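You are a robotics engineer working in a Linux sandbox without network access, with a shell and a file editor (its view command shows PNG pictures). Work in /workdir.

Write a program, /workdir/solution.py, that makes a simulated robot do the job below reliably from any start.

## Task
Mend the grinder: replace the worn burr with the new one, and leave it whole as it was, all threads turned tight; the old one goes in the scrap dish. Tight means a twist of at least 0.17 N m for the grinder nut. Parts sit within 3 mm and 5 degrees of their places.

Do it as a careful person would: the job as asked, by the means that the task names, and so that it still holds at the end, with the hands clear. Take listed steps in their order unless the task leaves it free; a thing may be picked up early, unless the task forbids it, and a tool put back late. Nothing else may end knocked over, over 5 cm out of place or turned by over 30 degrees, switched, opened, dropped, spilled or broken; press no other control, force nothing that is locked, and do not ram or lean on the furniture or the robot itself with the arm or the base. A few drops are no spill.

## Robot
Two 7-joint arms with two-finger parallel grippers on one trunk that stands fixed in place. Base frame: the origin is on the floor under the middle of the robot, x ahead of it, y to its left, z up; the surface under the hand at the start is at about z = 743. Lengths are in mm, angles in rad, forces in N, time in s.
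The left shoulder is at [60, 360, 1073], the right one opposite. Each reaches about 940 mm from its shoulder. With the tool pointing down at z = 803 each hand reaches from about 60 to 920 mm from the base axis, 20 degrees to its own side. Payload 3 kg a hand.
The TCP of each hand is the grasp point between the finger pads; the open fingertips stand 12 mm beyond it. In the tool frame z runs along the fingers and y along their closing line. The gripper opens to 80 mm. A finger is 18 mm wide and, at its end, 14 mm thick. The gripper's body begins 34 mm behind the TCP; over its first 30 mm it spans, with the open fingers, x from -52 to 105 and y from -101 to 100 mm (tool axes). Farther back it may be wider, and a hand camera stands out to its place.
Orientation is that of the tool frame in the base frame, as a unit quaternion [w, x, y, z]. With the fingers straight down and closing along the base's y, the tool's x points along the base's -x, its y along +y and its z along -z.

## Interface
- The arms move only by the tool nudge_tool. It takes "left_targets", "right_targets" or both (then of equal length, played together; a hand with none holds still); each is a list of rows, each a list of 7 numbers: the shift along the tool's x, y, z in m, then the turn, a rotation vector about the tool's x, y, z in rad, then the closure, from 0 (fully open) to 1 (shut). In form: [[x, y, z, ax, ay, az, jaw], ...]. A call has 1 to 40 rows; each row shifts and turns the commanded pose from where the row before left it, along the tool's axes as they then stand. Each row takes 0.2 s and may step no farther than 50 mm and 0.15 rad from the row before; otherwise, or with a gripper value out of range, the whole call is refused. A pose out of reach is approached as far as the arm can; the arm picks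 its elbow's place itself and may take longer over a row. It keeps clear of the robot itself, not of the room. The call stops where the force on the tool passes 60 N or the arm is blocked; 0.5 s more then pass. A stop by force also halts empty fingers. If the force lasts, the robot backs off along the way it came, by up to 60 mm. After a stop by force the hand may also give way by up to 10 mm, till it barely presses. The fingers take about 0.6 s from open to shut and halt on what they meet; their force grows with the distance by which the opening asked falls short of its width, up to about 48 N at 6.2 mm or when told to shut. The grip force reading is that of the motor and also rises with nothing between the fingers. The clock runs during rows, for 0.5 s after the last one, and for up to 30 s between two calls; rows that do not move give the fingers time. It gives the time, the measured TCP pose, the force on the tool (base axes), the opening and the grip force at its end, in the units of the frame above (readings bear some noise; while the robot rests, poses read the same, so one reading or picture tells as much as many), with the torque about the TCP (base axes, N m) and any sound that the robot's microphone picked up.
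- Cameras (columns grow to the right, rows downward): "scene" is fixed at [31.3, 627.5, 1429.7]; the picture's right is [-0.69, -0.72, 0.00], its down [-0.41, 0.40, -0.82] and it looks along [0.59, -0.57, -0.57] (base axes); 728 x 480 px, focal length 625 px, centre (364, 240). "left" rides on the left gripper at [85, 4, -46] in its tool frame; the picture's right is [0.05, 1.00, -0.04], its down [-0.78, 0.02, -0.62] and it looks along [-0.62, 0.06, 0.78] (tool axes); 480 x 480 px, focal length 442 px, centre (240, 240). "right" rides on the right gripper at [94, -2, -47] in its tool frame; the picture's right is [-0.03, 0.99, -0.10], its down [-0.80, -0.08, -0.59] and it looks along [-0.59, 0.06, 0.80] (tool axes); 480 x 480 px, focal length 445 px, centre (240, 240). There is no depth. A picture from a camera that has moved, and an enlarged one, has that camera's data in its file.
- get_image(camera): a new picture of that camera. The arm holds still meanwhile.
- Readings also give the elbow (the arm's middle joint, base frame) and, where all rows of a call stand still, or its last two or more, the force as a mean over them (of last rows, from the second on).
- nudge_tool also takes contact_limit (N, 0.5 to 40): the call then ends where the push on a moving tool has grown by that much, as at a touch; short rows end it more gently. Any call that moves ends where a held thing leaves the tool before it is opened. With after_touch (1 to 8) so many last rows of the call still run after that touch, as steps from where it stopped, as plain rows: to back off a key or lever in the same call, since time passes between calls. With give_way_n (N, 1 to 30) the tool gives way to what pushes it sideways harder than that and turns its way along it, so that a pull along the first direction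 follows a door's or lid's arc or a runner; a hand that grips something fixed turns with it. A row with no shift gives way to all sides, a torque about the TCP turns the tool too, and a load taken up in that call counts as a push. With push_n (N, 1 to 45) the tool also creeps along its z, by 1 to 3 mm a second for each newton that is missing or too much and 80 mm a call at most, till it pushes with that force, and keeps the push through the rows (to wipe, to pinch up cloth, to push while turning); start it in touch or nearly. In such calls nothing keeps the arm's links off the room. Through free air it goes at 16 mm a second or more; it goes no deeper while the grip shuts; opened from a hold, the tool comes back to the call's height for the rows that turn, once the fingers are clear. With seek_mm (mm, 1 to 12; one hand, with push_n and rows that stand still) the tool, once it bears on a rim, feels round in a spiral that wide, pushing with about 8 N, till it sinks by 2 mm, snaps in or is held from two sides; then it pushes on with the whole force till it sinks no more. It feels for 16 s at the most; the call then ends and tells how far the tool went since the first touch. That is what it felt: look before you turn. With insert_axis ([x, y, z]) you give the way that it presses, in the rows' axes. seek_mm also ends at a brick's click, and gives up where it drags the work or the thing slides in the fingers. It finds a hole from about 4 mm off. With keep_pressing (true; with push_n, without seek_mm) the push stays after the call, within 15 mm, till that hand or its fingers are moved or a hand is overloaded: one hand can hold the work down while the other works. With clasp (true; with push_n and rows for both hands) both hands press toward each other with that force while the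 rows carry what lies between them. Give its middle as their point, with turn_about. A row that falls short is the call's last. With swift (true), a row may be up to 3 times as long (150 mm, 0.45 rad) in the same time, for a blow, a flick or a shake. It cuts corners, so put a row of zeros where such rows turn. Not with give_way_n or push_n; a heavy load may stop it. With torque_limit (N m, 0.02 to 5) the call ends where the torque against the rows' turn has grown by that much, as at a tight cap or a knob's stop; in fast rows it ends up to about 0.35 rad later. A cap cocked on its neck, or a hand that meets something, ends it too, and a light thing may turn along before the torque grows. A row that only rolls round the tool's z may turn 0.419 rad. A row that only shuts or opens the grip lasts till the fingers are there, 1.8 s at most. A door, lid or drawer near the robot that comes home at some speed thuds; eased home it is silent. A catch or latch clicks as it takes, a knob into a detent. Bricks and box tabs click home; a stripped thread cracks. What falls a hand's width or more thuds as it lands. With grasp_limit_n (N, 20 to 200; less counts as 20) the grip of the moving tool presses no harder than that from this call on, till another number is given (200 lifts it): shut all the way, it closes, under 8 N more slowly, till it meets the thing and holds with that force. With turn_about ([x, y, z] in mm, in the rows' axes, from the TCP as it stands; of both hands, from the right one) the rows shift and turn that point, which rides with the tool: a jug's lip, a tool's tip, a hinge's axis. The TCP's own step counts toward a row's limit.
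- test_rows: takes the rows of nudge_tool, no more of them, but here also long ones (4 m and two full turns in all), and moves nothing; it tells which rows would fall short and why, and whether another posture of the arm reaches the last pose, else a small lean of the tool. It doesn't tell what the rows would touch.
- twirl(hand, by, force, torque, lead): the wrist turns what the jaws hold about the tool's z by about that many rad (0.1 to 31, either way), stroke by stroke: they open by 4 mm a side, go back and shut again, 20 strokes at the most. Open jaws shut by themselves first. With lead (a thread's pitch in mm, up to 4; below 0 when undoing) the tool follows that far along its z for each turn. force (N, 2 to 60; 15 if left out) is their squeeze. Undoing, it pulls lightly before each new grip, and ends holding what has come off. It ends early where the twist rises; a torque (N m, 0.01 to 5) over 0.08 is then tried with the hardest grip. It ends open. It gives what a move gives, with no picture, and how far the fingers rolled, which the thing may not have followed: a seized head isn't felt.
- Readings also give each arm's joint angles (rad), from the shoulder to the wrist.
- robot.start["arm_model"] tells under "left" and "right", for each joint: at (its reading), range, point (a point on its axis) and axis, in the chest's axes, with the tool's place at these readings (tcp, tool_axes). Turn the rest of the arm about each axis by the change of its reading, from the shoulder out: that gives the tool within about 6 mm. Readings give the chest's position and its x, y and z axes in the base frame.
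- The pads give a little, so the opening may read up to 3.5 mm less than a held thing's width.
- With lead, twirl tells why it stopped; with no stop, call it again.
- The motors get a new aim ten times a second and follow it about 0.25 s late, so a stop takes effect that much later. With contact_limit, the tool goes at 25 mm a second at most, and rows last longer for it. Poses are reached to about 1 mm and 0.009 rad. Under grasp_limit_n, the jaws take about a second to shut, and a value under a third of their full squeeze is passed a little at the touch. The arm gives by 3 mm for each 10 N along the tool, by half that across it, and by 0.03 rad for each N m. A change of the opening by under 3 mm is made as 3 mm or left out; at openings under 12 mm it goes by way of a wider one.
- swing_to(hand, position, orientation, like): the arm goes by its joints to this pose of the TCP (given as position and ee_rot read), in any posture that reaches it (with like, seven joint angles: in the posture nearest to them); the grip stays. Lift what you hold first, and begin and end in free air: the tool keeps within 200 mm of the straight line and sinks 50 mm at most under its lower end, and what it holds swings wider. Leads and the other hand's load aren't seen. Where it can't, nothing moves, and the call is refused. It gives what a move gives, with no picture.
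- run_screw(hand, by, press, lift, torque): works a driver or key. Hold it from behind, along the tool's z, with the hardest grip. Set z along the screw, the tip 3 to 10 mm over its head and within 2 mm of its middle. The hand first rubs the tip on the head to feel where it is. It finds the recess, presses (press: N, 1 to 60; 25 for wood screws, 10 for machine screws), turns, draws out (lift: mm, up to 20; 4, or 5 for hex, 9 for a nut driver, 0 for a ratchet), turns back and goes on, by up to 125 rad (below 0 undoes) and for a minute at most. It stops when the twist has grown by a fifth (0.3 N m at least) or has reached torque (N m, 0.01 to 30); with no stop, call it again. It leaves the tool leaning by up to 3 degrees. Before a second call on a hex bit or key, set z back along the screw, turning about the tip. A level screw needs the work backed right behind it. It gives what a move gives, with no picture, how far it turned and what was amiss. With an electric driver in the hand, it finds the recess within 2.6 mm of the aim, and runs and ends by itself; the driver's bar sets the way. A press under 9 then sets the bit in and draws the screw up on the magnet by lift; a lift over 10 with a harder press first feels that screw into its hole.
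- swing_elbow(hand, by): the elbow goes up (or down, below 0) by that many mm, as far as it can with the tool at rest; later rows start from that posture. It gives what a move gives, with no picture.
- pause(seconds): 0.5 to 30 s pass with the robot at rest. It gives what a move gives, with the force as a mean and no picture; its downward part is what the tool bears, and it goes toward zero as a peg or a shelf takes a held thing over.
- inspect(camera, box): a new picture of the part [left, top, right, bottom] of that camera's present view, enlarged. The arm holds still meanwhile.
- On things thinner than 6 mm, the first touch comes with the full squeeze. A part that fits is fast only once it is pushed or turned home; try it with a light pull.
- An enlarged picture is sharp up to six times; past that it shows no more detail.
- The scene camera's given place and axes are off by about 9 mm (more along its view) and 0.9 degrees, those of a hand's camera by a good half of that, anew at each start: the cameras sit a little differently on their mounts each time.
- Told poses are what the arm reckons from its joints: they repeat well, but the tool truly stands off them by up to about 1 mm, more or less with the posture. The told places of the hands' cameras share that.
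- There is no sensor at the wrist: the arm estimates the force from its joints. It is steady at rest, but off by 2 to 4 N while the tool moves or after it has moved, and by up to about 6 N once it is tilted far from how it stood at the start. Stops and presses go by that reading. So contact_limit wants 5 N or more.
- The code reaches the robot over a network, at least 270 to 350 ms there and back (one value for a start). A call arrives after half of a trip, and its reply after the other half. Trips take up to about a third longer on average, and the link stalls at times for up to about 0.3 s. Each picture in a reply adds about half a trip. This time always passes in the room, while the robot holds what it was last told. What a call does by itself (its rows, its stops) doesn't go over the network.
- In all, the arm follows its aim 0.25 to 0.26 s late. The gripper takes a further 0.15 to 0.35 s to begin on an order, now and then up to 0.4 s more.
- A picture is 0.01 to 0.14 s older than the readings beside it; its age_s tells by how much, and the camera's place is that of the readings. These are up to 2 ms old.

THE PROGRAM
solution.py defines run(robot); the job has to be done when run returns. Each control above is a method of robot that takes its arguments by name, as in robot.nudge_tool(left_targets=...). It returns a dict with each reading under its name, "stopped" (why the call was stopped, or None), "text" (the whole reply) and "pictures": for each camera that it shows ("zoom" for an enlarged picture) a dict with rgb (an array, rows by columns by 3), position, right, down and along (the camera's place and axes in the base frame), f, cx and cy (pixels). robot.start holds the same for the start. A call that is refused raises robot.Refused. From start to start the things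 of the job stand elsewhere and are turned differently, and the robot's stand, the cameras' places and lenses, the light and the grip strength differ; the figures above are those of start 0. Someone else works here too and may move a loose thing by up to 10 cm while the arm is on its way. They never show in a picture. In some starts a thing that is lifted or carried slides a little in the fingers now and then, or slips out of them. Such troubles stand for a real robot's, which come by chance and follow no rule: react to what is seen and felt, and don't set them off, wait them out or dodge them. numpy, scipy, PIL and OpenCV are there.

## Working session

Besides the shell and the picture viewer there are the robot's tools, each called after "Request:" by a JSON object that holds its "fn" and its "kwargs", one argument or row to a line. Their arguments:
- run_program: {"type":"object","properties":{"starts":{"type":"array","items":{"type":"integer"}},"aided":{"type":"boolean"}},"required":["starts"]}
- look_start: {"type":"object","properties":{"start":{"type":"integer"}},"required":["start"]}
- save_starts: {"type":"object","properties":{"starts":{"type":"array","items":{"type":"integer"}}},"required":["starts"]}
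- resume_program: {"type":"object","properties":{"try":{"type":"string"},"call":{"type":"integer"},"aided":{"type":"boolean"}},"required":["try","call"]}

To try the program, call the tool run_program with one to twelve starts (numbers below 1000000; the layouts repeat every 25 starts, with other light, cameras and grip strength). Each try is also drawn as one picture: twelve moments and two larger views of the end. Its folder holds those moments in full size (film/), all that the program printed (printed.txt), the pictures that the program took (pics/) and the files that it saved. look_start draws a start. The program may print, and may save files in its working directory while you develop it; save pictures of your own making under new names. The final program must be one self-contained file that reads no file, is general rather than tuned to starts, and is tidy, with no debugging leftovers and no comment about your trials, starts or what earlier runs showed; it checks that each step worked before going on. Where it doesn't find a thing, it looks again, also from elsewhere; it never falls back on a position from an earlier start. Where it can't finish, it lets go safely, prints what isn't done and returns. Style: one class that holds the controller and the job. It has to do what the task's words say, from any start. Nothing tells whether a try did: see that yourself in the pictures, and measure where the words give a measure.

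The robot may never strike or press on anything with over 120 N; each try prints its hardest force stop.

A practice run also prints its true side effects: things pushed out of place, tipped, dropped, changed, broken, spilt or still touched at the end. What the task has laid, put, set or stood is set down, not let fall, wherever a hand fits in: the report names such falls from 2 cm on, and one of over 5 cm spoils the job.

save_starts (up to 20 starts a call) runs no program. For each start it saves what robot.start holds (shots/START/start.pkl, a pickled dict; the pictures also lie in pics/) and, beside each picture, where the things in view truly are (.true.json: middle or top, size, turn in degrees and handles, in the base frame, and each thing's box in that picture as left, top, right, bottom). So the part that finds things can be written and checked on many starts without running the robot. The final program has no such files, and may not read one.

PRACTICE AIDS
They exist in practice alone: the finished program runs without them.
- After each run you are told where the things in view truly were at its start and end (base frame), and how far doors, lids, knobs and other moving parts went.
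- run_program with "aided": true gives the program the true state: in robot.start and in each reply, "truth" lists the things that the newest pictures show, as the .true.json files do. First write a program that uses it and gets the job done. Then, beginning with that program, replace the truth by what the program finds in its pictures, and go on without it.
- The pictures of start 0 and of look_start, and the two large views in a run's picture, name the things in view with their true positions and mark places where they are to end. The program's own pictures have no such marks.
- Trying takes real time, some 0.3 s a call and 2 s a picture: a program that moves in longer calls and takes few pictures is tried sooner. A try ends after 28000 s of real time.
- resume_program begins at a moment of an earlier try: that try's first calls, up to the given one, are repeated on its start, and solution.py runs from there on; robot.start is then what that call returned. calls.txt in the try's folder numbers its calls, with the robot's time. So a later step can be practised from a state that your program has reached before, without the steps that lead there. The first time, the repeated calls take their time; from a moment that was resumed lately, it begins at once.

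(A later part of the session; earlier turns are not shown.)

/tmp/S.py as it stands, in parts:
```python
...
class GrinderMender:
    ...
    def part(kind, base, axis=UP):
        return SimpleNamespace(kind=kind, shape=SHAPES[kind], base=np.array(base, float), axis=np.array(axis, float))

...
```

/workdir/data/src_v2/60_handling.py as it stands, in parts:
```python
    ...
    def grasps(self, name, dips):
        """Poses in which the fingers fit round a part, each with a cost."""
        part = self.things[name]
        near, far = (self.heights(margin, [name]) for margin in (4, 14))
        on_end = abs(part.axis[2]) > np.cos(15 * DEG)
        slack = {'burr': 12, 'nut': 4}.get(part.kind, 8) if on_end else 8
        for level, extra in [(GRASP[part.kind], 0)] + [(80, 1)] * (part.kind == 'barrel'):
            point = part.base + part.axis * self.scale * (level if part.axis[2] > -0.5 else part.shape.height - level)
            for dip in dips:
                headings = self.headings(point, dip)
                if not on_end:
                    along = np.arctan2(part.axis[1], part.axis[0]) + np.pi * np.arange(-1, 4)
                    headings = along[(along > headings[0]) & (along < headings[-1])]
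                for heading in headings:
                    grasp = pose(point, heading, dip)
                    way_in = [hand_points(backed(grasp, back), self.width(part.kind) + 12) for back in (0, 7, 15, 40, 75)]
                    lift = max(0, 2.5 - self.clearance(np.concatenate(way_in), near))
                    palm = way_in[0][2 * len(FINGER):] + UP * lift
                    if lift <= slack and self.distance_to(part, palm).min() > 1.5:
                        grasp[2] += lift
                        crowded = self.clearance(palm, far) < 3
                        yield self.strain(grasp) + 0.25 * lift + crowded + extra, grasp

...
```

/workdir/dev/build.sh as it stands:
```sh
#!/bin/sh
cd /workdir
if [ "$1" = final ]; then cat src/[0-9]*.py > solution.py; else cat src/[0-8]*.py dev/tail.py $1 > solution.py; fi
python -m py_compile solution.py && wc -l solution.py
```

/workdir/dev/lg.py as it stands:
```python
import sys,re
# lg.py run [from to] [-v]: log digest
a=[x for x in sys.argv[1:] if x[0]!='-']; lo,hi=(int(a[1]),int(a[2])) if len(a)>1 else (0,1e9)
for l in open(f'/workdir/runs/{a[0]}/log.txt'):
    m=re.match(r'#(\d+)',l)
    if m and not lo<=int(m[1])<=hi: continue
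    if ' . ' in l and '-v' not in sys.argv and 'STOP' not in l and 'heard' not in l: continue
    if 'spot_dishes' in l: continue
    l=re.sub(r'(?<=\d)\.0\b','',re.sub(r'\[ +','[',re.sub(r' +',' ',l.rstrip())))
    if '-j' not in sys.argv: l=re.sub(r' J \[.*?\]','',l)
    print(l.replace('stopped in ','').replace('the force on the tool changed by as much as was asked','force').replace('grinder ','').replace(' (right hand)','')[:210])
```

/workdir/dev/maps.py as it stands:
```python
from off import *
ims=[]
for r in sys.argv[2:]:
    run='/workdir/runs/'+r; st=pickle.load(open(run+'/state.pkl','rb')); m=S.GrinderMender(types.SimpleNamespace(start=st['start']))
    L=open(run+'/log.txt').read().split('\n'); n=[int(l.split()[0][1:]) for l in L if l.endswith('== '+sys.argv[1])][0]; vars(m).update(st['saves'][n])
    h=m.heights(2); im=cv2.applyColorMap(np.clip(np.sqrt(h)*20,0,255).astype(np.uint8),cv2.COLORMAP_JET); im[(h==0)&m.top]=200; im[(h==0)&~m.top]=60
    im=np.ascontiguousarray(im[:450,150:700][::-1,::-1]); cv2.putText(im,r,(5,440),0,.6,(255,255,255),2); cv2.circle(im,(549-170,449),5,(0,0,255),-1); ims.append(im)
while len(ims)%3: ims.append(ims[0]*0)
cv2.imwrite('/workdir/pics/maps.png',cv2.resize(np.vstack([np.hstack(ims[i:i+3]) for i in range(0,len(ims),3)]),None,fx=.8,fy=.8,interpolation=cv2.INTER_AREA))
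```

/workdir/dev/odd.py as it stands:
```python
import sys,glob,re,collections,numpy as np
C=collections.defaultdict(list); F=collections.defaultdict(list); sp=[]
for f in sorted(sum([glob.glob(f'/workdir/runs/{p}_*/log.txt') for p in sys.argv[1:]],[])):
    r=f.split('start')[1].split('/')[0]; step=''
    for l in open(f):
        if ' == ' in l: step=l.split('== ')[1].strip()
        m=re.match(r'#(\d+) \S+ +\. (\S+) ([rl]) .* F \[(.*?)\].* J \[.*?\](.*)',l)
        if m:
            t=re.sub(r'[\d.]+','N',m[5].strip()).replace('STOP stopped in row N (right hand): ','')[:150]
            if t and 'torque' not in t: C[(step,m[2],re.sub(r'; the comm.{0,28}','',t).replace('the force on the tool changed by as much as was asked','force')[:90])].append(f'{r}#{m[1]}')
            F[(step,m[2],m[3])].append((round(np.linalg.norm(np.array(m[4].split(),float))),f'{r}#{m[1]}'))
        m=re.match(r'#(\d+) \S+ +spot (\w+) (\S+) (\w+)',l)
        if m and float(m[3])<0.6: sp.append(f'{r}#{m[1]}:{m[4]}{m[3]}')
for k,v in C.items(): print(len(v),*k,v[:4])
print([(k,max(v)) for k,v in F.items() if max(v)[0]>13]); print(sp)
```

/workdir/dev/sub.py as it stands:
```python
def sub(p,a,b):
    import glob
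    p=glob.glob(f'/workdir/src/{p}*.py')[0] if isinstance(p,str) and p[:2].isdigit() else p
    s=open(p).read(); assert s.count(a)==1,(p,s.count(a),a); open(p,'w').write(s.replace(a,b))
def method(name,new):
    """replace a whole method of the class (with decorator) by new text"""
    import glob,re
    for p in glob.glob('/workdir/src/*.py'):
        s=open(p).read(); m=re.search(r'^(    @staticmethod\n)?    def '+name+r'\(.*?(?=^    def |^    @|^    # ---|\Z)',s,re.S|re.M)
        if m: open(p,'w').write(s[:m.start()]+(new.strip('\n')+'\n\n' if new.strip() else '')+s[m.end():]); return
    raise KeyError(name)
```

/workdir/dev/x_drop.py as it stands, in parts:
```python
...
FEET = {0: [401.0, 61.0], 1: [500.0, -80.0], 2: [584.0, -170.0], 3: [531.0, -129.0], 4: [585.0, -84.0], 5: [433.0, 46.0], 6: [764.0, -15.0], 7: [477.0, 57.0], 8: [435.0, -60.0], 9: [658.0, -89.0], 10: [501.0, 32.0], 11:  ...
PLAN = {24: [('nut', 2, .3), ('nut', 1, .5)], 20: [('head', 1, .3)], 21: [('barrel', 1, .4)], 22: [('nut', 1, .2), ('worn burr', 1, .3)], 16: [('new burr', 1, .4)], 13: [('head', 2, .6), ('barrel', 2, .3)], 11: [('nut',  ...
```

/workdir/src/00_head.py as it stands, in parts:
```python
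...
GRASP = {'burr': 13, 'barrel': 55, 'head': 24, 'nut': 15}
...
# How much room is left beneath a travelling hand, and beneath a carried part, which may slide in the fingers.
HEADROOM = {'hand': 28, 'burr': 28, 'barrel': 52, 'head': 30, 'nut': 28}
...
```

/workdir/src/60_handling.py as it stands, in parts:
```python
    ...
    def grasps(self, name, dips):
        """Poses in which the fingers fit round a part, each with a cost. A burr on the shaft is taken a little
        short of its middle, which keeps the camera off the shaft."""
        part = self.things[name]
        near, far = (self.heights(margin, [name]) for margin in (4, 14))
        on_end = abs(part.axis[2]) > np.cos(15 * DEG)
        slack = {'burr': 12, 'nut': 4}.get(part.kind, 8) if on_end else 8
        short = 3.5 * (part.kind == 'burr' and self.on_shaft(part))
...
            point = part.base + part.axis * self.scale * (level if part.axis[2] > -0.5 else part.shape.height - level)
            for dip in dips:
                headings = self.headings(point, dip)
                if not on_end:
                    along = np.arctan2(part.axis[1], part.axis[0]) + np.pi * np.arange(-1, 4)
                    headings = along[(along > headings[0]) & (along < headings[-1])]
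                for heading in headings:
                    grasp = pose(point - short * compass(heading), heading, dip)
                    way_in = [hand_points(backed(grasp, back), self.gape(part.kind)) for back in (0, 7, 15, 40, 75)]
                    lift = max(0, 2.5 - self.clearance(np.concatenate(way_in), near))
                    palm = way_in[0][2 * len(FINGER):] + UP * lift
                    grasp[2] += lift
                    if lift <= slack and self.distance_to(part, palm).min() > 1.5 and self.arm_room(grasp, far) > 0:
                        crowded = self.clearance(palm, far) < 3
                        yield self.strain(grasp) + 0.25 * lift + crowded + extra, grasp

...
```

```bash
cd /workdir && python - <<'E'
import sys; sys.path.insert(0,'dev')
from sub import *
sub('60',"[(80, 1)] * (part.kind == 'barrel')","[(BARREL_COLLAR, -2 if on_end else 1)] * (part.kind == 'barrel')")
sub('00',"# How much room is left","""# A standing barrel is carried by the straight stretch over its waist, in which the pads do not wedge.
BARREL_COLLAR = 80
# How much room is left""")
s=open('dev/x_drop.py').read(); s=s[:s.index('PLAN = ')]+"PLAN = {24: [('nut', 2, .3), ('nut', 1, .5)], 20: [('head', 1, .3)], 21: [('barrel', 1, .4)], 22: [('nut', 1, .2), ('worn burr', 1, .3)], 16: [('new burr', 1, .4)], 13: [('head', 2, .6), ('barrel', 2, .3)], 11: [('nut', 1, .1), ('head', 1, .1)], 4: [('worn burr', 1, .2), ('new burr', 1, .8)], 7: [('barrel', 1, .2)], 17: [('nut', 2, .8), ('head', 2, .8)], 18: [('barrel', 2, .6)], 19: [('new burr', 1, .5), ('nut', 2, .6)]}\n"
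open('dev/x_drop.py','w').write(s)
E
dev/build.sh dev/x_drop.py; cat src/*.py | awk 'length>120'
```

```text
1557 solution.py
```

Request:
{"fn": "run_program", "kwargs": {
  "starts": [24,20,21,22,16,13,11,4,7,17,18,19],
  "aided": true
}}

```text
start 24: the program ran to its end; ended at 1134 s after 467 calls; force stops 0; side effects: none; picture: runs/039_start24/film.png
truly, at the start (base frame, mm): grinder foot middle [534.0, -74.0, 809.0], turned -121.0 degrees; burr middle [420.0, 31.0, 743.0], turned -50.0 degrees; grinder barrel middle [534.0, -74.0, 797.0], turned -121.0 degrees; grinder head middle [534.0, -74.0, 857.0], turned -121.0 degrees; grinder nut middle [534.0, -74.0, 886.0], turned -121.0 degrees; mill scrap top [639.0, 84.0, 734.0], turned -56.0 degrees; scrap dish middle [639.0, 84.0, 736.0], turned -56.0 degrees; spares dish middle [435.0, 29.0, 736.0], turned -85.0 degrees
truly, at the end (base frame, mm): grinder foot middle [535.0, -77.0, 809.0], turned -120.0 degrees; grinder barrel middle [536.0, -77.0, 797.0], turned -111.0 degrees; grinder head middle [536.0, -77.0, 857.0], turned -111.0 degrees; grinder nut middle [536.0, -77.0, 886.0], turned -73.0 degrees; worn burr middle [641.0, 85.0, 743.0], turned -83.0 degrees; mill scrap top [639.0, 84.0, 734.0], turned -56.0 degrees; spares dish middle [435.0, 29.0, 736.0], turned -85.0 degrees; scrap dish middle [639.0, 84.0, 736.0], turned -56.0 degrees
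Trying again: the nut slipped out of the fingers.
Trying again: the nut slipped out of the fingers.
The grinder is mended.

start 20: the program ran to its end; ended at 1010 s after 406 calls; force stops 0; side effects: none; picture: runs/039_start20/film.png
truly, at the start (base frame, mm): grinder foot middle [587.0, -62.0, 824.0], turned -71.0 degrees; burr middle [398.0, 71.0, 759.0], turned 137.0 degrees; grinder barrel middle [587.0, -62.0, 813.0], turned -71.0 degrees; grinder head middle [587.0, -62.0, 873.0], turned -71.0 degrees; grinder nut middle [587.0, -62.0, 901.0], turned -71.0 degrees; mill scrap top [681.0, 127.0, 750.0], turned -71.0 degrees; scrap dish middle [681.0, 127.0, 752.0], turned -71.0 degrees; spares dish middle [412.0, 67.0, 752.0], turned -77.0 degrees
truly, at the end (base frame, mm): grinder foot middle [589.0, -65.0, 824.0], turned -71.0 degrees; grinder barrel middle [590.0, -65.0, 813.0], turned -61.0 degrees; grinder head middle [590.0, -65.0, 873.0], turned 95.0 degrees; grinder nut middle [589.0, -65.0, 901.0], turned -111.0 degrees; worn burr middle [680.0, 127.0, 759.0], turned -170.0 degrees; mill scrap top [680.0, 127.0, 750.0], turned -71.0 degrees; spares dish middle [412.0, 67.0, 752.0], turned -77.0 degrees
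Trying again: the head slipped out of the fingers.
The grinder is mended.

start 21: the program ran to its end; ended at 902 s after 393 calls; force stops 0; side effects: none; picture: runs/039_start21/film.png
truly, at the start (base frame, mm): grinder foot middle [598.0, -31.0, 829.0], turned -97.0 degrees; burr middle [678.0, 139.0, 759.0], turned -107.0 degrees; grinder barrel middle [598.0, -31.0, 817.0], turned -97.0 degrees; grinder head middle [598.0, -31.0, 881.0], turned -97.0 degrees; grinder nut middle [598.0, -31.0, 912.0], turned -135.0 degrees; mill scrap top [711.0, -96.0, 749.0], turned -50.0 degrees; scrap dish middle [711.0, -96.0, 751.0], turned -50.0 degrees
truly, at the end (base frame, mm): grinder foot middle [598.0, -32.0, 829.0], turned -96.0 degrees; burr middle [678.0, 139.0, 759.0], turned -107.0 degrees; grinder barrel middle [786.0, -220.0, 777.0], turned -89.0 degrees; grinder head middle [759.0, -401.0, 768.0], turned -121.0 degrees; grinder nut middle [730.0, -280.0, 754.0], turned -147.0 degrees; worn burr middle [598.0, -32.0, 777.0], turned -96.0 degrees; mill scrap top [711.0, -98.0, 749.0], turned -50.0 degrees; scrap dish middle [711.0, -98.0, 751.0], turned -50.0 degrees; spares dish middle [687.0, 123.0, 751.0], turned -77.0 degrees
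Trying again: the barrel slipped out of the fingers.
Giving up: it did not work in several tries. Not done: lay aside the barrel, scrap the worn burr, put on the new burr, put on the barrel, put on the head, put on the nut, scrap the worn burr.

start 22: the program ran to its end; ended at 989 s after 424 calls; force stops 0; side effects: none; picture: runs/039_start22/film.png
truly, at the start (base frame, mm): grinder foot middle [560.0, 25.0, 823.0], turned -109.0 degrees; burr middle [540.0, 194.0, 758.0], turned -87.0 degrees; grinder barrel middle [560.0, 25.0, 811.0], turned -109.0 degrees; grinder head middle [560.0, 25.0, 870.0], turned -109.0 degrees; grinder nut middle [560.0, 25.0, 899.0], turned 155.0 degrees; mill scrap top [698.0, 141.0, 749.0], turned -151.0 degrees; spares dish middle [524.0, 208.0, 751.0], turned -73.0 degrees; scrap dish middle [698.0, 141.0, 751.0], turned -151.0 degrees
truly, at the end (base frame, mm): grinder foot middle [563.0, 21.0, 823.0], turned -115.0 degrees; burr middle [564.0, 21.0, 774.0], turned 34.0 degrees; grinder barrel middle [564.0, 21.0, 811.0], turned -107.0 degrees; grinder head middle [563.0, 21.0, 870.0], turned -108.0 degrees; grinder nut middle [563.0, 21.0, 898.0], turned -96.0 degrees; worn burr middle [696.0, 134.0, 768.0], turned 77.0 degrees; mill scrap top [698.0, 141.0, 749.0], turned -151.0 degrees; scrap dish middle [698.0, 141.0, 751.0], turned -151.0 degrees; spares dish middle [524.0, 208.0, 751.0], turned -73.0 degrees
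Trying again: the nut slipped out of the fingers.
Trying again: the worn burr slipped out of the fingers.
The grinder is mended.

start 16: the program ran to its end; ended at 1101 s after 641 calls; force stops 0; side effects: none; picture: runs/039_start16/film.png
truly, at the start (base frame, mm): grinder foot middle [714.0, -8.0, 814.0], turned -96.0 degrees; burr middle [504.0, 39.0, 750.0], turned -7.0 degrees; grinder barrel middle [714.0, -8.0, 802.0], turned -96.0 degrees; grinder head middle [714.0, -8.0, 861.0], turned -96.0 degrees; grinder nut middle [714.0, -8.0, 890.0], turned -144.0 degrees; mill scrap top [744.0, 132.0, 741.0], turned -77.0 degrees; spares dish middle [520.0, 14.0, 743.0], turned -130.0 degrees
truly, at the end (base frame, mm): grinder foot middle [718.0, -12.0, 814.0], turned -100.0 degrees; grinder barrel middle [720.0, -12.0, 802.0], turned -92.0 degrees; grinder head middle [719.0, -12.0, 861.0], turned -92.0 degrees; grinder nut middle [718.0, -12.0, 888.0], turned -132.0 degrees; worn burr middle [744.0, 134.0, 750.0], turned -95.0 degrees; mill scrap top [744.0, 132.0, 741.0], turned -77.0 degrees; spares dish middle [520.0, 14.0, 743.0], turned -130.0 degrees; scrap dish middle [744.0, 132.0, 743.0], turned -77.0 degrees
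Trying again: the new burr slipped out of the fingers.
The grinder is mended.

start 13: the program ran to its end; ended at 923 s after 392 calls; force stops 0; side effects: none; picture: runs/039_start13/film.png
truly, at the start (base frame, mm): grinder foot middle [347.0, -161.0, 828.0], turned -85.0 degrees; burr middle [385.0, 0.0, 761.0], turned 37.0 degrees; grinder barrel middle [347.0, -161.0, 816.0], turned -85.0 degrees; grinder head middle [347.0, -161.0, 877.0], turned -85.0 degrees; grinder nut middle [347.0, -161.0, 906.0], turned -85.0 degrees; mill scrap top [520.0, -149.0, 752.0], turned -133.0 degrees; spares dish middle [372.0, -8.0, 754.0], turned -98.0 degrees
truly, at the end (base frame, mm): grinder foot middle [347.0, -164.0, 828.0], turned -86.0 degrees; burr middle [347.0, -164.0, 778.0], turned -26.0 degrees; grinder barrel middle [347.0, -165.0, 816.0], turned 162.0 degrees; grinder head middle [347.0, -164.0, 877.0], turned -67.0 degrees; grinder nut middle [347.0, -164.0, 906.0], turned -73.0 degrees; worn burr middle [522.0, -145.0, 761.0], turned -121.0 degrees; mill scrap top [520.0, -149.0, 752.0], turned -133.0 degrees; spares dish middle [372.0, -7.0, 754.0], turned -98.0 degrees; scrap dish middle [520.0, -149.0, 754.0], turned -133.0 degrees
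Trying again: the head slipped out of the fingers.
Trying again: the barrel slipped out of the fingers.
The grinder is mended.

start 11: the program ran to its end; ended at 1001 s after 427 calls; force stops 0; side effects: none; picture: runs/039_start11/film.png
truly, at the start (base frame, mm): grinder foot middle [514.0, -139.0, 813.0], turned -116.0 degrees; burr middle [385.0, -16.0, 744.0], turned -72.0 degrees; grinder barrel middle [514.0, -139.0, 801.0], turned -116.0 degrees; grinder head middle [514.0, -139.0, 864.0], turned -116.0 degrees; grinder nut middle [514.0, -139.0, 895.0], turned 177.0 degrees; mill scrap top [552.0, 15.0, 734.0], turned -97.0 degrees
truly, at the end (base frame, mm): grinder foot middle [515.0, -141.0, 813.0], turned -116.0 degrees; grinder barrel middle [515.0, -143.0, 801.0], turned -107.0 degrees; grinder head middle [515.0, -142.0, 864.0], turned -105.0 degrees; grinder nut middle [515.0, -141.0, 894.0], turned -161.0 degrees; worn burr middle [552.0, 13.0, 744.0], turned -60.0 degrees; mill scrap top [552.0, 15.0, 734.0], turned -97.0 degrees; scrap dish middle [552.0, 15.0, 736.0], turned -97.0 degrees; spares dish middle [412.0, -21.0, 736.0], turned -107.0 degrees
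Trying again: the nut slipped out of the fingers.
Trying again: the head slipped out of the fingers.
The grinder is mended.

start 4: the program ran to its end; ended at 992 s after 406 calls; force stops 0; side effects: none; picture: runs/039_start4/film.png
truly, at the start (base frame, mm): grinder foot middle [585.0, -84.0, 828.0], turned -28.0 degrees; burr middle [422.0, -8.0, 762.0], turned 58.0 degrees; grinder barrel middle [585.0, -84.0, 817.0], turned -28.0 degrees; grinder head middle [585.0, -84.0, 877.0], turned -28.0 degrees; grinder nut middle [585.0, -84.0, 906.0], turned -173.0 degrees; mill scrap top [686.0, 59.0, 753.0], turned -60.0 degrees; grinder leaflet middle [879.0, 78.0, 875.0], turned -57.0 degrees; scrap dish middle [686.0, 59.0, 755.0], turned -60.0 degrees
truly, at the end (base frame, mm): grinder foot middle [587.0, -88.0, 828.0], turned -26.0 degrees; grinder barrel middle [587.0, -87.0, 817.0], turned -16.0 degrees; grinder head middle [588.0, -87.0, 877.0], turned -16.0 degrees; grinder nut middle [587.0, -88.0, 906.0], turned 17.0 degrees; worn burr middle [687.0, 57.0, 762.0], turned -147.0 degrees; mill scrap top [686.0, 59.0, 753.0], turned -60.0 degrees; spares dish middle [439.0, 5.0, 755.0], turned -62.0 degrees; scrap dish middle [686.0, 59.0, 755.0], turned -60.0 degrees
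Trying again: the worn burr slipped out of the fingers.
Trying again: the new burr slipped out of the fingers.
The grinder is mended.

start 7: the program ran to its end; ended at 880 s after 371 calls; force stops 0; side effects: none; picture: runs/039_start7/film.png
truly, at the start (base frame, mm): grinder foot middle [477.0, 57.0, 824.0], turned -114.0 degrees; burr middle [317.0, 22.0, 761.0], turned -19.0 degrees; grinder barrel middle [477.0, 57.0, 813.0], turned -114.0 degrees; grinder head middle [477.0, 57.0, 871.0], turned -114.0 degrees; grinder nut middle [477.0, 57.0, 900.0], turned 96.0 degrees; mill scrap top [515.0, 201.0, 752.0], turned -75.0 degrees; scrap dish middle [515.0, 201.0, 754.0], turned -75.0 degrees
truly, at the end (base frame, mm): grinder foot middle [479.0, 56.0, 824.0], turned -114.0 degrees; grinder barrel middle [481.0, 55.0, 813.0], turned -33.0 degrees; grinder head middle [480.0, 55.0, 871.0], turned -100.0 degrees; grinder nut middle [479.0, 56.0, 899.0], turned -137.0 degrees; worn burr middle [517.0, 205.0, 761.0], turned -76.0 degrees; mill scrap top [513.0, 202.0, 752.0], turned -75.0 degrees; spares dish middle [346.0, 26.0, 754.0], turned -81.0 degrees; scrap dish middle [513.0, 202.0, 754.0], turned -75.0 degrees; grinder leaflet middle [779.0, 107.0, 879.0], turned -84.0 degrees
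Trying again: the barrel slipped out of the fingers.
The grinder is mended.

start 17: the program ran to its end; ended at 1060 s after 457 calls; force stops 0; side effects: none; picture: runs/039_start17/film.png
truly, at the start (base frame, mm): grinder foot middle [554.0, -223.0, 826.0], turned -75.0 degrees; burr middle [412.0, 19.0, 762.0], turned 17.0 degrees; grinder barrel middle [554.0, -223.0, 814.0], turned -75.0 degrees; grinder head middle [554.0, -223.0, 873.0], turned -75.0 degrees; grinder nut middle [554.0, -223.0, 902.0], turned 167.0 degrees; mill scrap top [570.0, -58.0, 753.0], turned -129.0 degrees; scrap dish middle [570.0, -58.0, 755.0], turned -129.0 degrees; spares dish middle [426.0, 26.0, 755.0], turned -118.0 degrees; grinder leaflet middle [924.0, -146.0, 886.0], turned -94.0 degrees
truly, at the end (base frame, mm): grinder foot middle [555.0, -225.0, 826.0], turned -73.0 degrees; grinder barrel middle [554.0, -226.0, 814.0], turned -61.0 degrees; grinder head middle [555.0, -226.0, 873.0], turned -55.0 degrees; grinder nut middle [555.0, -225.0, 901.0], turned -51.0 degrees; worn burr middle [570.0, -60.0, 762.0], turned -15.0 degrees; mill scrap top [570.0, -58.0, 753.0], turned -129.0 degrees; scrap dish middle [570.0, -58.0, 755.0], turned -129.0 degrees
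Trying again: the nut slipped out of the fingers.
Trying again: the head slipped out of the fingers.
Trying again: the worn burr slipped out of the fingers.
Trying again: the nut slipped out of the fingers.
The grinder is mended.

start 18: the program ran to its end; ended at 1019 s after 412 calls; force stops 0; side effects: none; picture: runs/039_start18/film.png
truly, at the start (base frame, mm): grinder foot middle [505.0, -95.0, 820.0], turned -114.0 degrees; burr middle [375.0, 54.0, 751.0], turned -157.0 degrees; grinder barrel middle [505.0, -95.0, 808.0], turned -114.0 degrees; grinder head middle [505.0, -95.0, 871.0], turned -114.0 degrees; grinder nut middle [505.0, -95.0, 901.0], turned -143.0 degrees; scrap dish middle [545.0, 61.0, 744.0], turned -24.0 degrees; box leaflet middle [784.0, -504.0, 875.0], turned -98.0 degrees
truly, at the end (base frame, mm): grinder foot middle [508.0, -99.0, 820.0], turned -115.0 degrees; grinder barrel middle [509.0, -100.0, 808.0], turned 174.0 degrees; grinder head middle [508.0, -100.0, 871.0], turned -105.0 degrees; grinder nut middle [508.0, -99.0, 900.0], turned -123.0 degrees; worn burr middle [544.0, 59.0, 751.0], turned -78.0 degrees; mill scrap top [546.0, 61.0, 742.0], turned -24.0 degrees; scrap dish middle [546.0, 61.0, 744.0], turned -24.0 degrees; spares dish middle [392.0, 65.0, 744.0], turned -128.0 degrees
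Trying again: the barrel slipped out of the fingers.
Trying again: the barrel slipped out of the fingers.
The grinder is mended.

start 19: the program ran to its end; ended at 1009 s after 413 calls; force stops 0; side effects: none; picture: runs/039_start19/film.png
truly, at the start (base frame, mm): grinder foot middle [533.0, -114.0, 811.0], turned -109.0 degrees; burr middle [479.0, 107.0, 745.0], turned 32.0 degrees; grinder barrel middle [533.0, -114.0, 799.0], turned -109.0 degrees; grinder head middle [533.0, -114.0, 860.0], turned -109.0 degrees; grinder nut middle [533.0, -114.0, 889.0], turned -109.0 degrees; mill scrap top [645.0, -18.0, 736.0], turned -94.0 degrees; spares dish middle [466.0, 115.0, 738.0], turned -102.0 degrees
truly, at the end (base frame, mm): grinder foot middle [537.0, -118.0, 811.0], turned -110.0 degrees; grinder barrel middle [538.0, -119.0, 799.0], turned -103.0 degrees; grinder head middle [538.0, -118.0, 860.0], turned -113.0 degrees; grinder nut middle [537.0, -118.0, 889.0], turned -45.0 degrees; worn burr middle [646.0, -16.0, 745.0], turned -96.0 degrees; mill scrap top [646.0, -18.0, 736.0], turned -94.0 degrees; scrap dish middle [646.0, -18.0, 738.0], turned -94.0 degrees
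Trying again: the nut slipped out of the fingers.
Trying again: the new burr slipped out of the fingers.
The grinder is mended.
```

```bash
cd /workdir; python dev/lg.py 039_start21 128 215 | grep -v "spot True\|find_stack" | cut -c1-140 | head -70; python dev/lg.py 039_start21 128 400 -v | grep ">grip" | cut -c1-70; python dev/odd.py 039 | grep -v "force; the"; grep -c "not in reach" runs/039_*/log.txt | paste -s; python dev/maps.py "lay_aside barrel" 039_start21
```

```text
#128 340s pick barrel -> True
#129 345s TRUE barrel [598, -32, 1015] tilt 0 yaw -96
#131 350s TRUE barrel [642, -75, 989] tilt 0 yaw -103
#131 350s DROP barrel
#132 354s TRUE barrel [767, -96, 782] tilt 87 yaw -73
#132 354s TRUE scrap dish [711, -98, 751] tilt 0 yaw -50
#133 356s !! set_down LookupError('the barrel slipped out of the fingers')
#133 356s !! lay_aside barrel LookupError('the barrel slipped out of the fingers')
#134 358s recover ->
#134 358s == lay_aside barrel
#146 377s confirm barrel -> barrel [767 -96 782.6] tilt 87 err [0 -0 0.6] truetilt 87
#146 377s hunt barrel ->
#146 377s find barrel -> barrel [767 -96 782.6] tilt 87 err [0 -0 0.6] truetilt 87
#154 396s pick barrel -> True
#156 402s TRUE barrel [777, -153, 843] tilt 87 yaw -80
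#157 405s TRUE barrel [791, -220, 831] tilt 87 yaw -89
#158 409s TRUE barrel [791, -220, 778] tilt 87 yaw -89
#159 411s TRUE barrel [789, -219, 777] tilt 90 yaw -89
#160 413s TRUE barrel [789, -211, 777] tilt 90 yaw -89
#160 413s set_down ->
#160 413s lay_aside barrel -> False
#160 413s == lay_aside barrel
#166 421s confirm barrel -> barrel [789 -211.4 776.6] tilt 90 err [-0 -0.4 -0.4] truetilt 90
#166 421s find barrel -> barrel [789 -211.4 776.6] tilt 90 err [-0 -0.4 -0.4] truetilt 90
#173 439s TRUE barrel [789, -216, 776] tilt 90 yaw -89
#174 441s TRUE barrel [790, -211, 776] tilt 90 yaw -88
#174 441s pick barrel -> True
#176 446s TRUE barrel [791, -220, 828] tilt 90 yaw -88
#177 450s TRUE barrel [791, -220, 776] tilt 90 yaw -89
#179 454s set_down ->
#179 454s lay_aside barrel -> False
#179 454s == lay_aside barrel
#185 462s confirm barrel -> barrel [791.6 -220.5 776] tilt 90 err [0.6 0.5 -0] truetilt 90
#185 462s find barrel -> barrel [791.6 -220.5 776] tilt 90 err [0.6 0.5 -0] truetilt 90
#193 481s pick barrel -> True
#195 486s TRUE barrel [788, -220, 829] tilt 90 yaw -89
#196 490s TRUE barrel [789, -220, 776] tilt 90 yaw -89
#198 494s set_down ->
#198 494s lay_aside barrel -> False
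#198 494s == lay_aside barrel
#204 502s confirm barrel -> barrel [789 -220 776.1] tilt 90 err [-0 0 0.1] truetilt 90
#204 502s find barrel -> barrel [789 -220 776.1] tilt 90 err [-0 0 0.1] truetilt 90
#212 521s pick barrel -> True
#214 526s TRUE barrel [788, -219, 829] tilt 90 yaw -89
#215 530s TRUE barrel [788, -220, 776] tilt 90 yaw -89
#215 530s . creep>dropping r 15 [823.6 -219.7 29.4] [181 110] e [0 0 0] F [-0.8 1.9 0.6] Tz 0.06 op 60.6 STOP row 15: force; the
1 scrap worn burr go>dropping the held thing left the tool ['17#205']
1 put_on nut go>dropping the held thing left the tool ['17#334']
1 lay_aside barrel go>dropping the held thing left the tool ['18#166']
[(('lay_aside nut', 'steady>dropping', 'l'), (27, '16#109')), (('put_on nut', 'steady>dropping', 'l'), (28, '22#312')), (('put_on nut', 'work_nut>dropping', 'r'), (14, '11#342'))]
['21#137:foot0.57', '4#170:foot0.53', '4#204:foot0.53', '4#223:foot0.55']
runs/039_start11/log.txt:0	runs/039_start13/log.txt:0	runs/039_start16/log.txt:242	runs/039_start17/log.txt:0	runs/039_start18/log.txt:0	runs/039_start19/log.txt:0	runs/039_start20/log.txt:4	runs/039_start21/log.txt:0	runs/039_start22/log.txt:6	runs/039_start24/log.txt:0	runs/039_start4/log.txt:1	runs/039_start7/log.txt:0
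```

View /workdir/runs/039_start21/film.png

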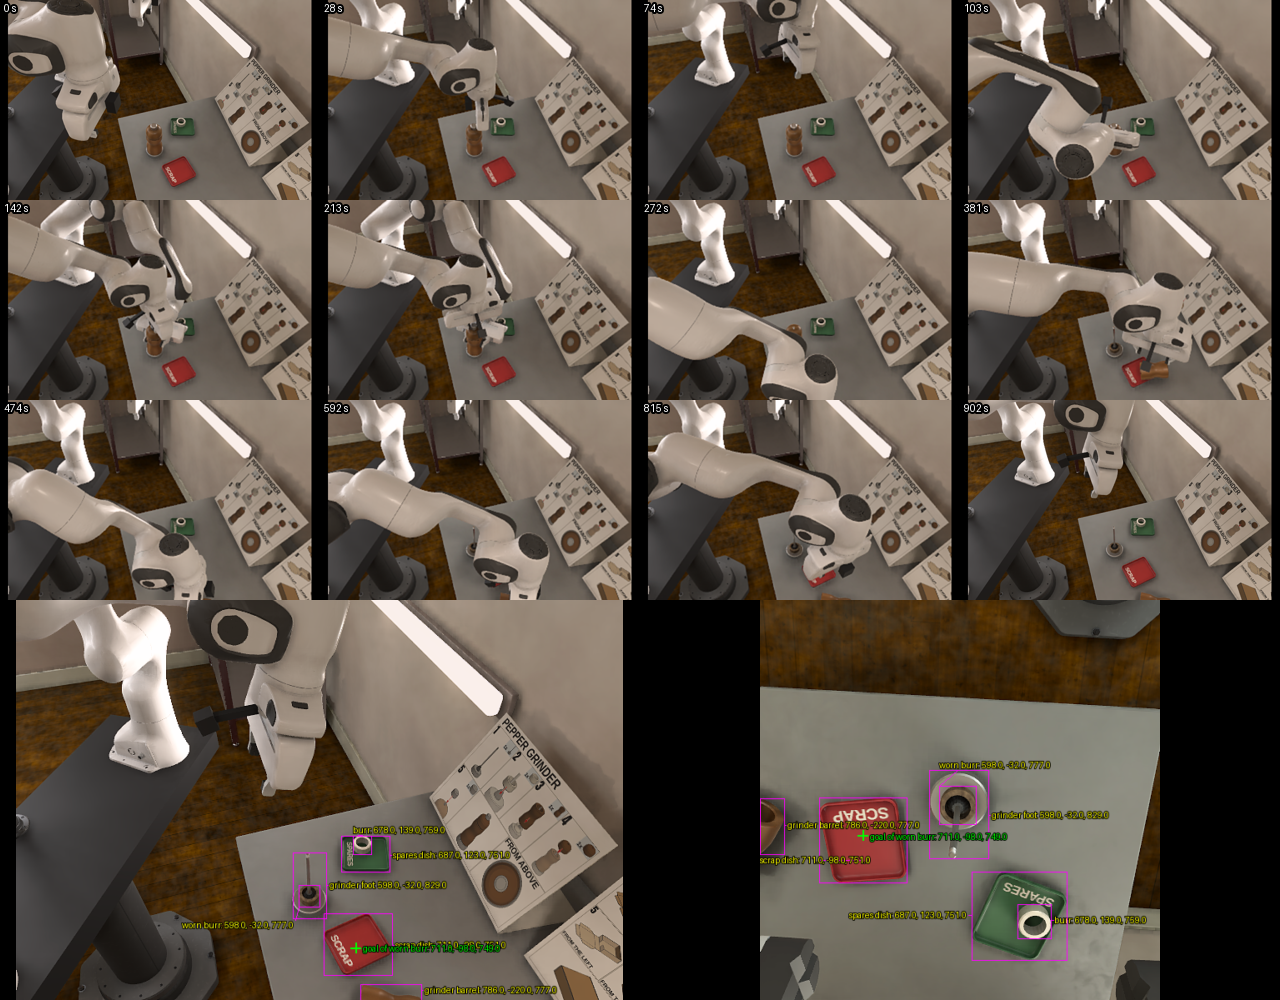

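```bash
cd /workdir && wc -l src/* && cat src/60_handling.py
```

```text
  186 src/00_head.py
   27 src/10_init.py
   89 src/20_motion.py
  183 src/30_vision.py
  174 src/40_room.py
  302 src/50_finding.py
  235 src/60_handling.py
  126 src/70_nut.py
  150 src/80_job.py
    3 src/99_run.py
 1475 total
    # ---------------------------------------------------------------- handling parts

    def carried(self, hand_pose):
        """Where the held part would be with the hand at a pose."""
        axes = tool_axes(*hand_pose[3:])
        return self.righted(self.part(self.held.kind, hand_pose[:3] + axes @ self.held.base, axes @ self.held.axis))

    def check_hold(self):
        if 'left the tool' in (self.state['stopped'] or '') or self.state['right_opening'] < 0.6 * self.held.width:
            name, self.held = self.held.name, None
            self.lost[name] = self.measured('right')[0]
            self.dropped.add(name)
            raise LookupError(f'the {name} slipped out of the fingers')

    def width(self, kind):
        return 2 * SHAPES[kind].radius * self.scale

    def gape(self, kind):
        """The opening at which the fingers pass on both sides of a part."""
        return min(self.width(kind) + 12, FULL_OPENING)

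    @staticmethod
    def rest_cost(kind, lean):
        """How bad it is to let a part go at a lean: upright is best, and on its side is half way there."""
        lean = np.arccos(np.cos(lean)) / DEG
        rests = {0: 0, 90: 9, 180: 0 if kind == 'burr' else 18}
        nearest = min(rests, key=lambda rest: abs(rest - lean))
        return rests[nearest] + (abs(lean - nearest) / 13) ** 2

    def grasps(self, name, dips):
        """Poses in which the fingers fit round a part, each with a cost. A burr on the shaft is taken a little
        short of its middle, which keeps the camera off the shaft."""
        part = self.things[name]
        near, far = (self.heights(margin, [name]) for margin in (4, 14))
        on_end = abs(part.axis[2]) > np.cos(15 * DEG)
        slack = {'burr': 12, 'nut': 4}.get(part.kind, 8) if on_end else 8
        short = 3.5 * (part.kind == 'burr' and self.on_shaft(part))
        for level, extra in [(GRASP[part.kind], 0)] + [(BARREL_COLLAR, -2 if on_end else 1)] * (part.kind == 'barrel'):
            point = part.base + part.axis * self.scale * (level if part.axis[2] > -0.5 else part.shape.height - level)
            for dip in dips:
                headings = self.headings(point, dip)
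                if not on_end:
                    along = np.arctan2(part.axis[1], part.axis[0]) + np.pi * np.arange(-1, 4)
                    headings = along[(along > headings[0]) & (along < headings[-1])]
                for heading in headings:
                    grasp = pose(point - short * compass(heading), heading, dip)
                    way_in = [hand_points(backed(grasp, back), self.gape(part.kind)) for back in (0, 7, 15, 40, 75)]
                    lift = max(0, 2.5 - self.clearance(np.concatenate(way_in), near))
                    palm = way_in[0][2 * len(FINGER):] + UP * lift
                    grasp[2] += lift
                    if lift <= slack and self.distance_to(part, palm).min() > 1.5 and self.arm_room(grasp, far) > 0:
                        crowded = self.clearance(palm, far) < 3
                        yield self.strain(grasp) + 0.25 * lift + crowded + extra, grasp

    def best(self, options):
        """The cheapest poses among pairs of a cost and a pose. After misses, others get their turn."""
        whim = max(0, self.misses - 1)
        return [option[1] for option in sorted(options, key=lambda option: option[0] + whim * self.dice.random())[:20]]

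    def pick(self, name, dips, cost=lambda grasp: 4 * grasp[4]):
        """Take hold of a part in the best way that fits. Tells whether there was one."""
        self.opening['right'] = self.gape(self.things[name].kind)
        for grasp in self.best((own + cost(grasp), grasp) for own, grasp in self.grasps(name, dips)):
            if self.travel(backed(grasp), then=[grasp]):
                self.close_on(name, grasp)
                self.hold(name)
                return True
        return False

    def drift(self, name):
        """Look at a part that the hand is on its way to. Gives how far it is from where it was thought to be."""
        part = self.things[name]
        before = self.middle(part)
        if self.on_shaft(part):
            self.check_stack()
        elif not self.spot(self.look(), [part], 16):
            raise LookupError(f'the {name} is not where it was')
        if np.linalg.norm(self.middle(part) - before) > 6:
            raise LookupError(f'the {name} has shifted')
        return self.middle(part) - before

    def close_on(self, name, grasp):
        """From just before a grasp: go in with an eye on the part, and shut the fingers."""
        part = self.things[name]
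        grasp = shifted(grasp, self.drift(name))
        self.go(backed(grasp, 22 + part.shape.radius), speed=60)
        if not self.on_shaft(part):
            grasp = shifted(grasp, self.drift(name))
        if self.creep(grasp) > 2 and self.creep(grasp) > 3:
            raise LookupError(f'the hand met something on its way to the {name}')
        if not 0.7 * self.width(part.kind) < self.grip(0) < self.width(part.kind) + 4:
            raise LookupError(f'the fingers missed the {name}')

    def hold(self, name):
        """From now on the part rides with the hand, centred between the fingers."""
        part, (at, axes) = self.things.pop(name), self.measured('right')
        base, axis = (part.base - at) @ axes, part.axis @ axes
        self.held = SimpleNamespace(name=name, kind=part.kind, width=self.state['right_opening'],
                                    base=base * (1, 0, 1), axis=unit(axis * (1, 0, 1)))

    def let_go(self, part):
        """Open the fingers, note where the part should have come to rest, and draw back."""
        name, self.held = self.held.name, None
        self.things[name] = part
        self.dropped.discard(name)
        self.grip(self.gape(part.kind))
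        self.go(backed(self.here()), speed=70)

    def over_shaft(self, height, heading, dip):
        """The pose that has the middle of the held part's underside on the shaft's axis, at a height."""
        return pose(self.things['foot'].base + UP * height - tool_axes(heading, dip) @ self.held.base, heading, dip)

    def shaft_top(self):
        return SHAPES['foot'].height * self.scale

    def lift_off(self):
        """Draw the held part straight up, till it is well clear of the shaft."""
        start = self.here()
        rise = self.table + self.shaft_top() + HEADROOM[self.held.kind] - self.skin(self.carried(start))[:, 2].min()
        self.go(shifted(start, UP * max(rise, 0)), speed=60)

    def free_spots(self):
        """Places on the bare table where a part is in nobody's way, each with a cost."""
        foot = self.things['foot'].base
        edge, room = inset(self.top), inset(self.heights(2) <= self.ground + 4)
        offsets = MAP - foot[:2]
        lane = self.side_heading()
        behind, beside = offsets @ -compass(lane)[:2], np.abs(offsets @ compass(lane + 90 * DEG)[:2])
        tall = self.held.kind == 'barrel'
        in_lane = (behind > 0) & (behind < (400 if tall else 230)) & (beside < (170 if tall else 150))
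        reach = self.from_shoulder('right', MAP)[1]
        cost = (np.linalg.norm(MAP - self.here()[:2], axis=2) / 150 + np.maximum(0, 140 - edge) / 30
                + np.maximum(0, 115 - room) / 30 + np.maximum(0, np.abs(reach - 560) - 120) / 25 + 8 * in_lane
                + 4 * (behind < 40) + 4 * (np.linalg.norm(offsets, axis=2) < 180))
        cost[(edge < 55) | (room < 55)] = np.inf
        cost, places = cost[::15, ::15].ravel(), MAP[::15, ::15].reshape(-1, 2)
        return [(cost[i], np.array([*places[i], self.table])) for i in np.argsort(cost)[:10] if np.isfinite(cost[i])]

    def releases(self, spots):
        """Poses from which the held part can be set down on one of the spots, each with a cost."""
        near, far = self.heights(4), self.heights(14)
        start, dips = self.here(), {}
        for dip in [start[4], *ALL_DIPS]:
            part, points = self.carried(pose(UP, 0, dip)), hand_points(pose(UP, 0, dip), FULL_OPENING)
            if self.skin(part)[:, 2].min() < points[:, 2].min() + 8:
                dips[dip] = self.rest_cost(part.kind, np.arccos(part.axis[2].clip(-1, 1)))
        for dip in sorted(dips, key=dips.get)[:8]:
            for spot_cost, spot in spots:
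                for heading in self.headings(spot, dip, 20):
                    release = pose(spot, heading, dip)
                    part = self.carried(release)
                    release[:3] += self.resting(part.kind, spot, part.axis).base - part.base
                    points = hand_points(release, self.gape(part.kind))
                    way_out = np.r_[points, points + backed(release)[:3] - release[:3]]
                    drop = max(0, 2 - self.clearance(way_out, near))
                    release[2] += drop
                    if drop < 10 and self.arm_room(release, far) > 0:
                        awkward = part.axis @ compass(self.from_shoulder('right', spot)[0] + 45 * DEG) > 0.6
                        yield (spot_cost + dips[dip] + self.strain(release) + 0.4 * drop
                               + 2 * (self.clearance(way_out + UP * drop, far) < 1) + 4 * awkward
                               + abs(heading - start[3]) / 4), release

    def set_down(self, spots):
        """Carry the held part to the best of the spots and lower it till it rests there."""
        for release in self.best(self.releases(spots)):
            if self.travel(shifted(release, UP * HEADROOM[self.held.kind]), then=[release, backed(release)]):
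                if self.creep(shifted(release, -UP * 2), limit=7) > 6:
                    self.creep(shifted(release, -UP * 2), limit=7)
                part = self.carried(self.here())
                axis = UP if self.upright(part, 35 if part.kind == 'burr' else 12) else part.axis
                return self.let_go(self.resting(part.kind, self.middle(part), axis))
        raise LookupError(f'there is no room to set the {self.held.name} down')

    def hover(self, heading):
        """Bring the held part over the shaft, upright. Gives the dip at which the hand can go down from there."""
        kind, dip = self.held.kind, self.here()[4]
        low_dip = min(dip, SHAFT_DIPS[kind][-1])
        seat = self.over_shaft(SEAT[kind] * self.scale, heading, low_dip)
        if not self.travel(self.over_shaft(self.shaft_top() + HEADROOM[kind], heading, dip), then=[seat]):
            raise LookupError('the shaft is out of reach')
        if abs(self.state['right_opening'] - self.held.width) > 3:
            raise LookupError(f'the {self.held.name} slid in the fingers')
        if dip > 80 * DEG:
            self.check_stack()
        return low_dip

    def refusal(self, trouble):
        """The held part does not go into its place. If that happens twice, it is taken to be upside down."""
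        self.refusals += 1
        if self.refusals % 2 == 0 and self.held.kind != 'burr':
            self.held.base = self.held.base + self.held.axis * SHAPES[self.held.kind].height * self.scale
            self.held.axis = -self.held.axis
        return LookupError(f'the {self.held.name} {trouble}')

    def slide_on(self):
        """Lower the held part down the shaft into its place, feeling round where it catches."""
        kind, foot = self.held.kind, self.things['foot']
        heading = self.from_shoulder('right', foot.base)[0] + np.pi if kind == 'head' else self.side_heading()
        dip, seat = self.hover(heading), SEAT[kind] * self.scale
        threaded = self.over_shaft(self.shaft_top() - 25, heading, self.here()[4])
        if not self.feel_down(threaded, 1.8 if kind == 'head' else 5):
            raise self.refusal('does not go onto the shaft')
        if kind != 'head':
            self.creep(self.over_shaft(seat + 40, heading, dip), limit=12)
        part = self.carried(self.here())
        sag = part.base[2] - self.skin(part)[:, 2].min()
        home = self.over_shaft(seat + sag - 2.5, heading, dip)
        if not self.feel_down(home, 1.8, 16 if kind == 'burr' else 6):
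            raise self.refusal('sticks on the shaft')
        self.let_go(self.part(kind, foot.base + UP * seat))

    def feel_down(self, goal, spread, slack=6):
        """Lower the hand; where its load catches, lift it a little and try beside. Tells whether it got down."""
        if self.creep(goal, limit=8) < slack:
            return True
        ways = goal[3] + np.array([0, 180, 90, 270]) * DEG
        for offset in [0 * UP, *spread * compass(ways), *1.5 * spread * compass(ways + 45 * DEG), 0 * UP]:
            above, aim = shifted(self.here(), UP * 3), shifted(goal, offset)
            self.go(above, np.r_[aim[:2], above[2], aim[3:]], speed=25)
            if self.creep(aim, limit=8) < slack:
                return True
        return False

    def side_heading(self):
        """The heading in which the right hand best gets at the bottom of the shaft."""
        foot = self.things['foot'].base
        heights = self.heights(8, [name for name, part in self.things.items() if self.on_shaft(part)])

        def cost(heading):
            low = pose(foot + UP * 36, heading, SHAFT_DIPS['burr'][0])
            points = np.concatenate([hand_points(backed(low, back), FULL_OPENING) for back in (0, 40, BACK_OFF)])
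            return self.strain(low) + max(0, 4 - self.clearance(points, heights), 4 - self.arm_room(low, heights))

        return min(self.headings(foot, SHAFT_DIPS['burr'][0], 5), key=cost)
```

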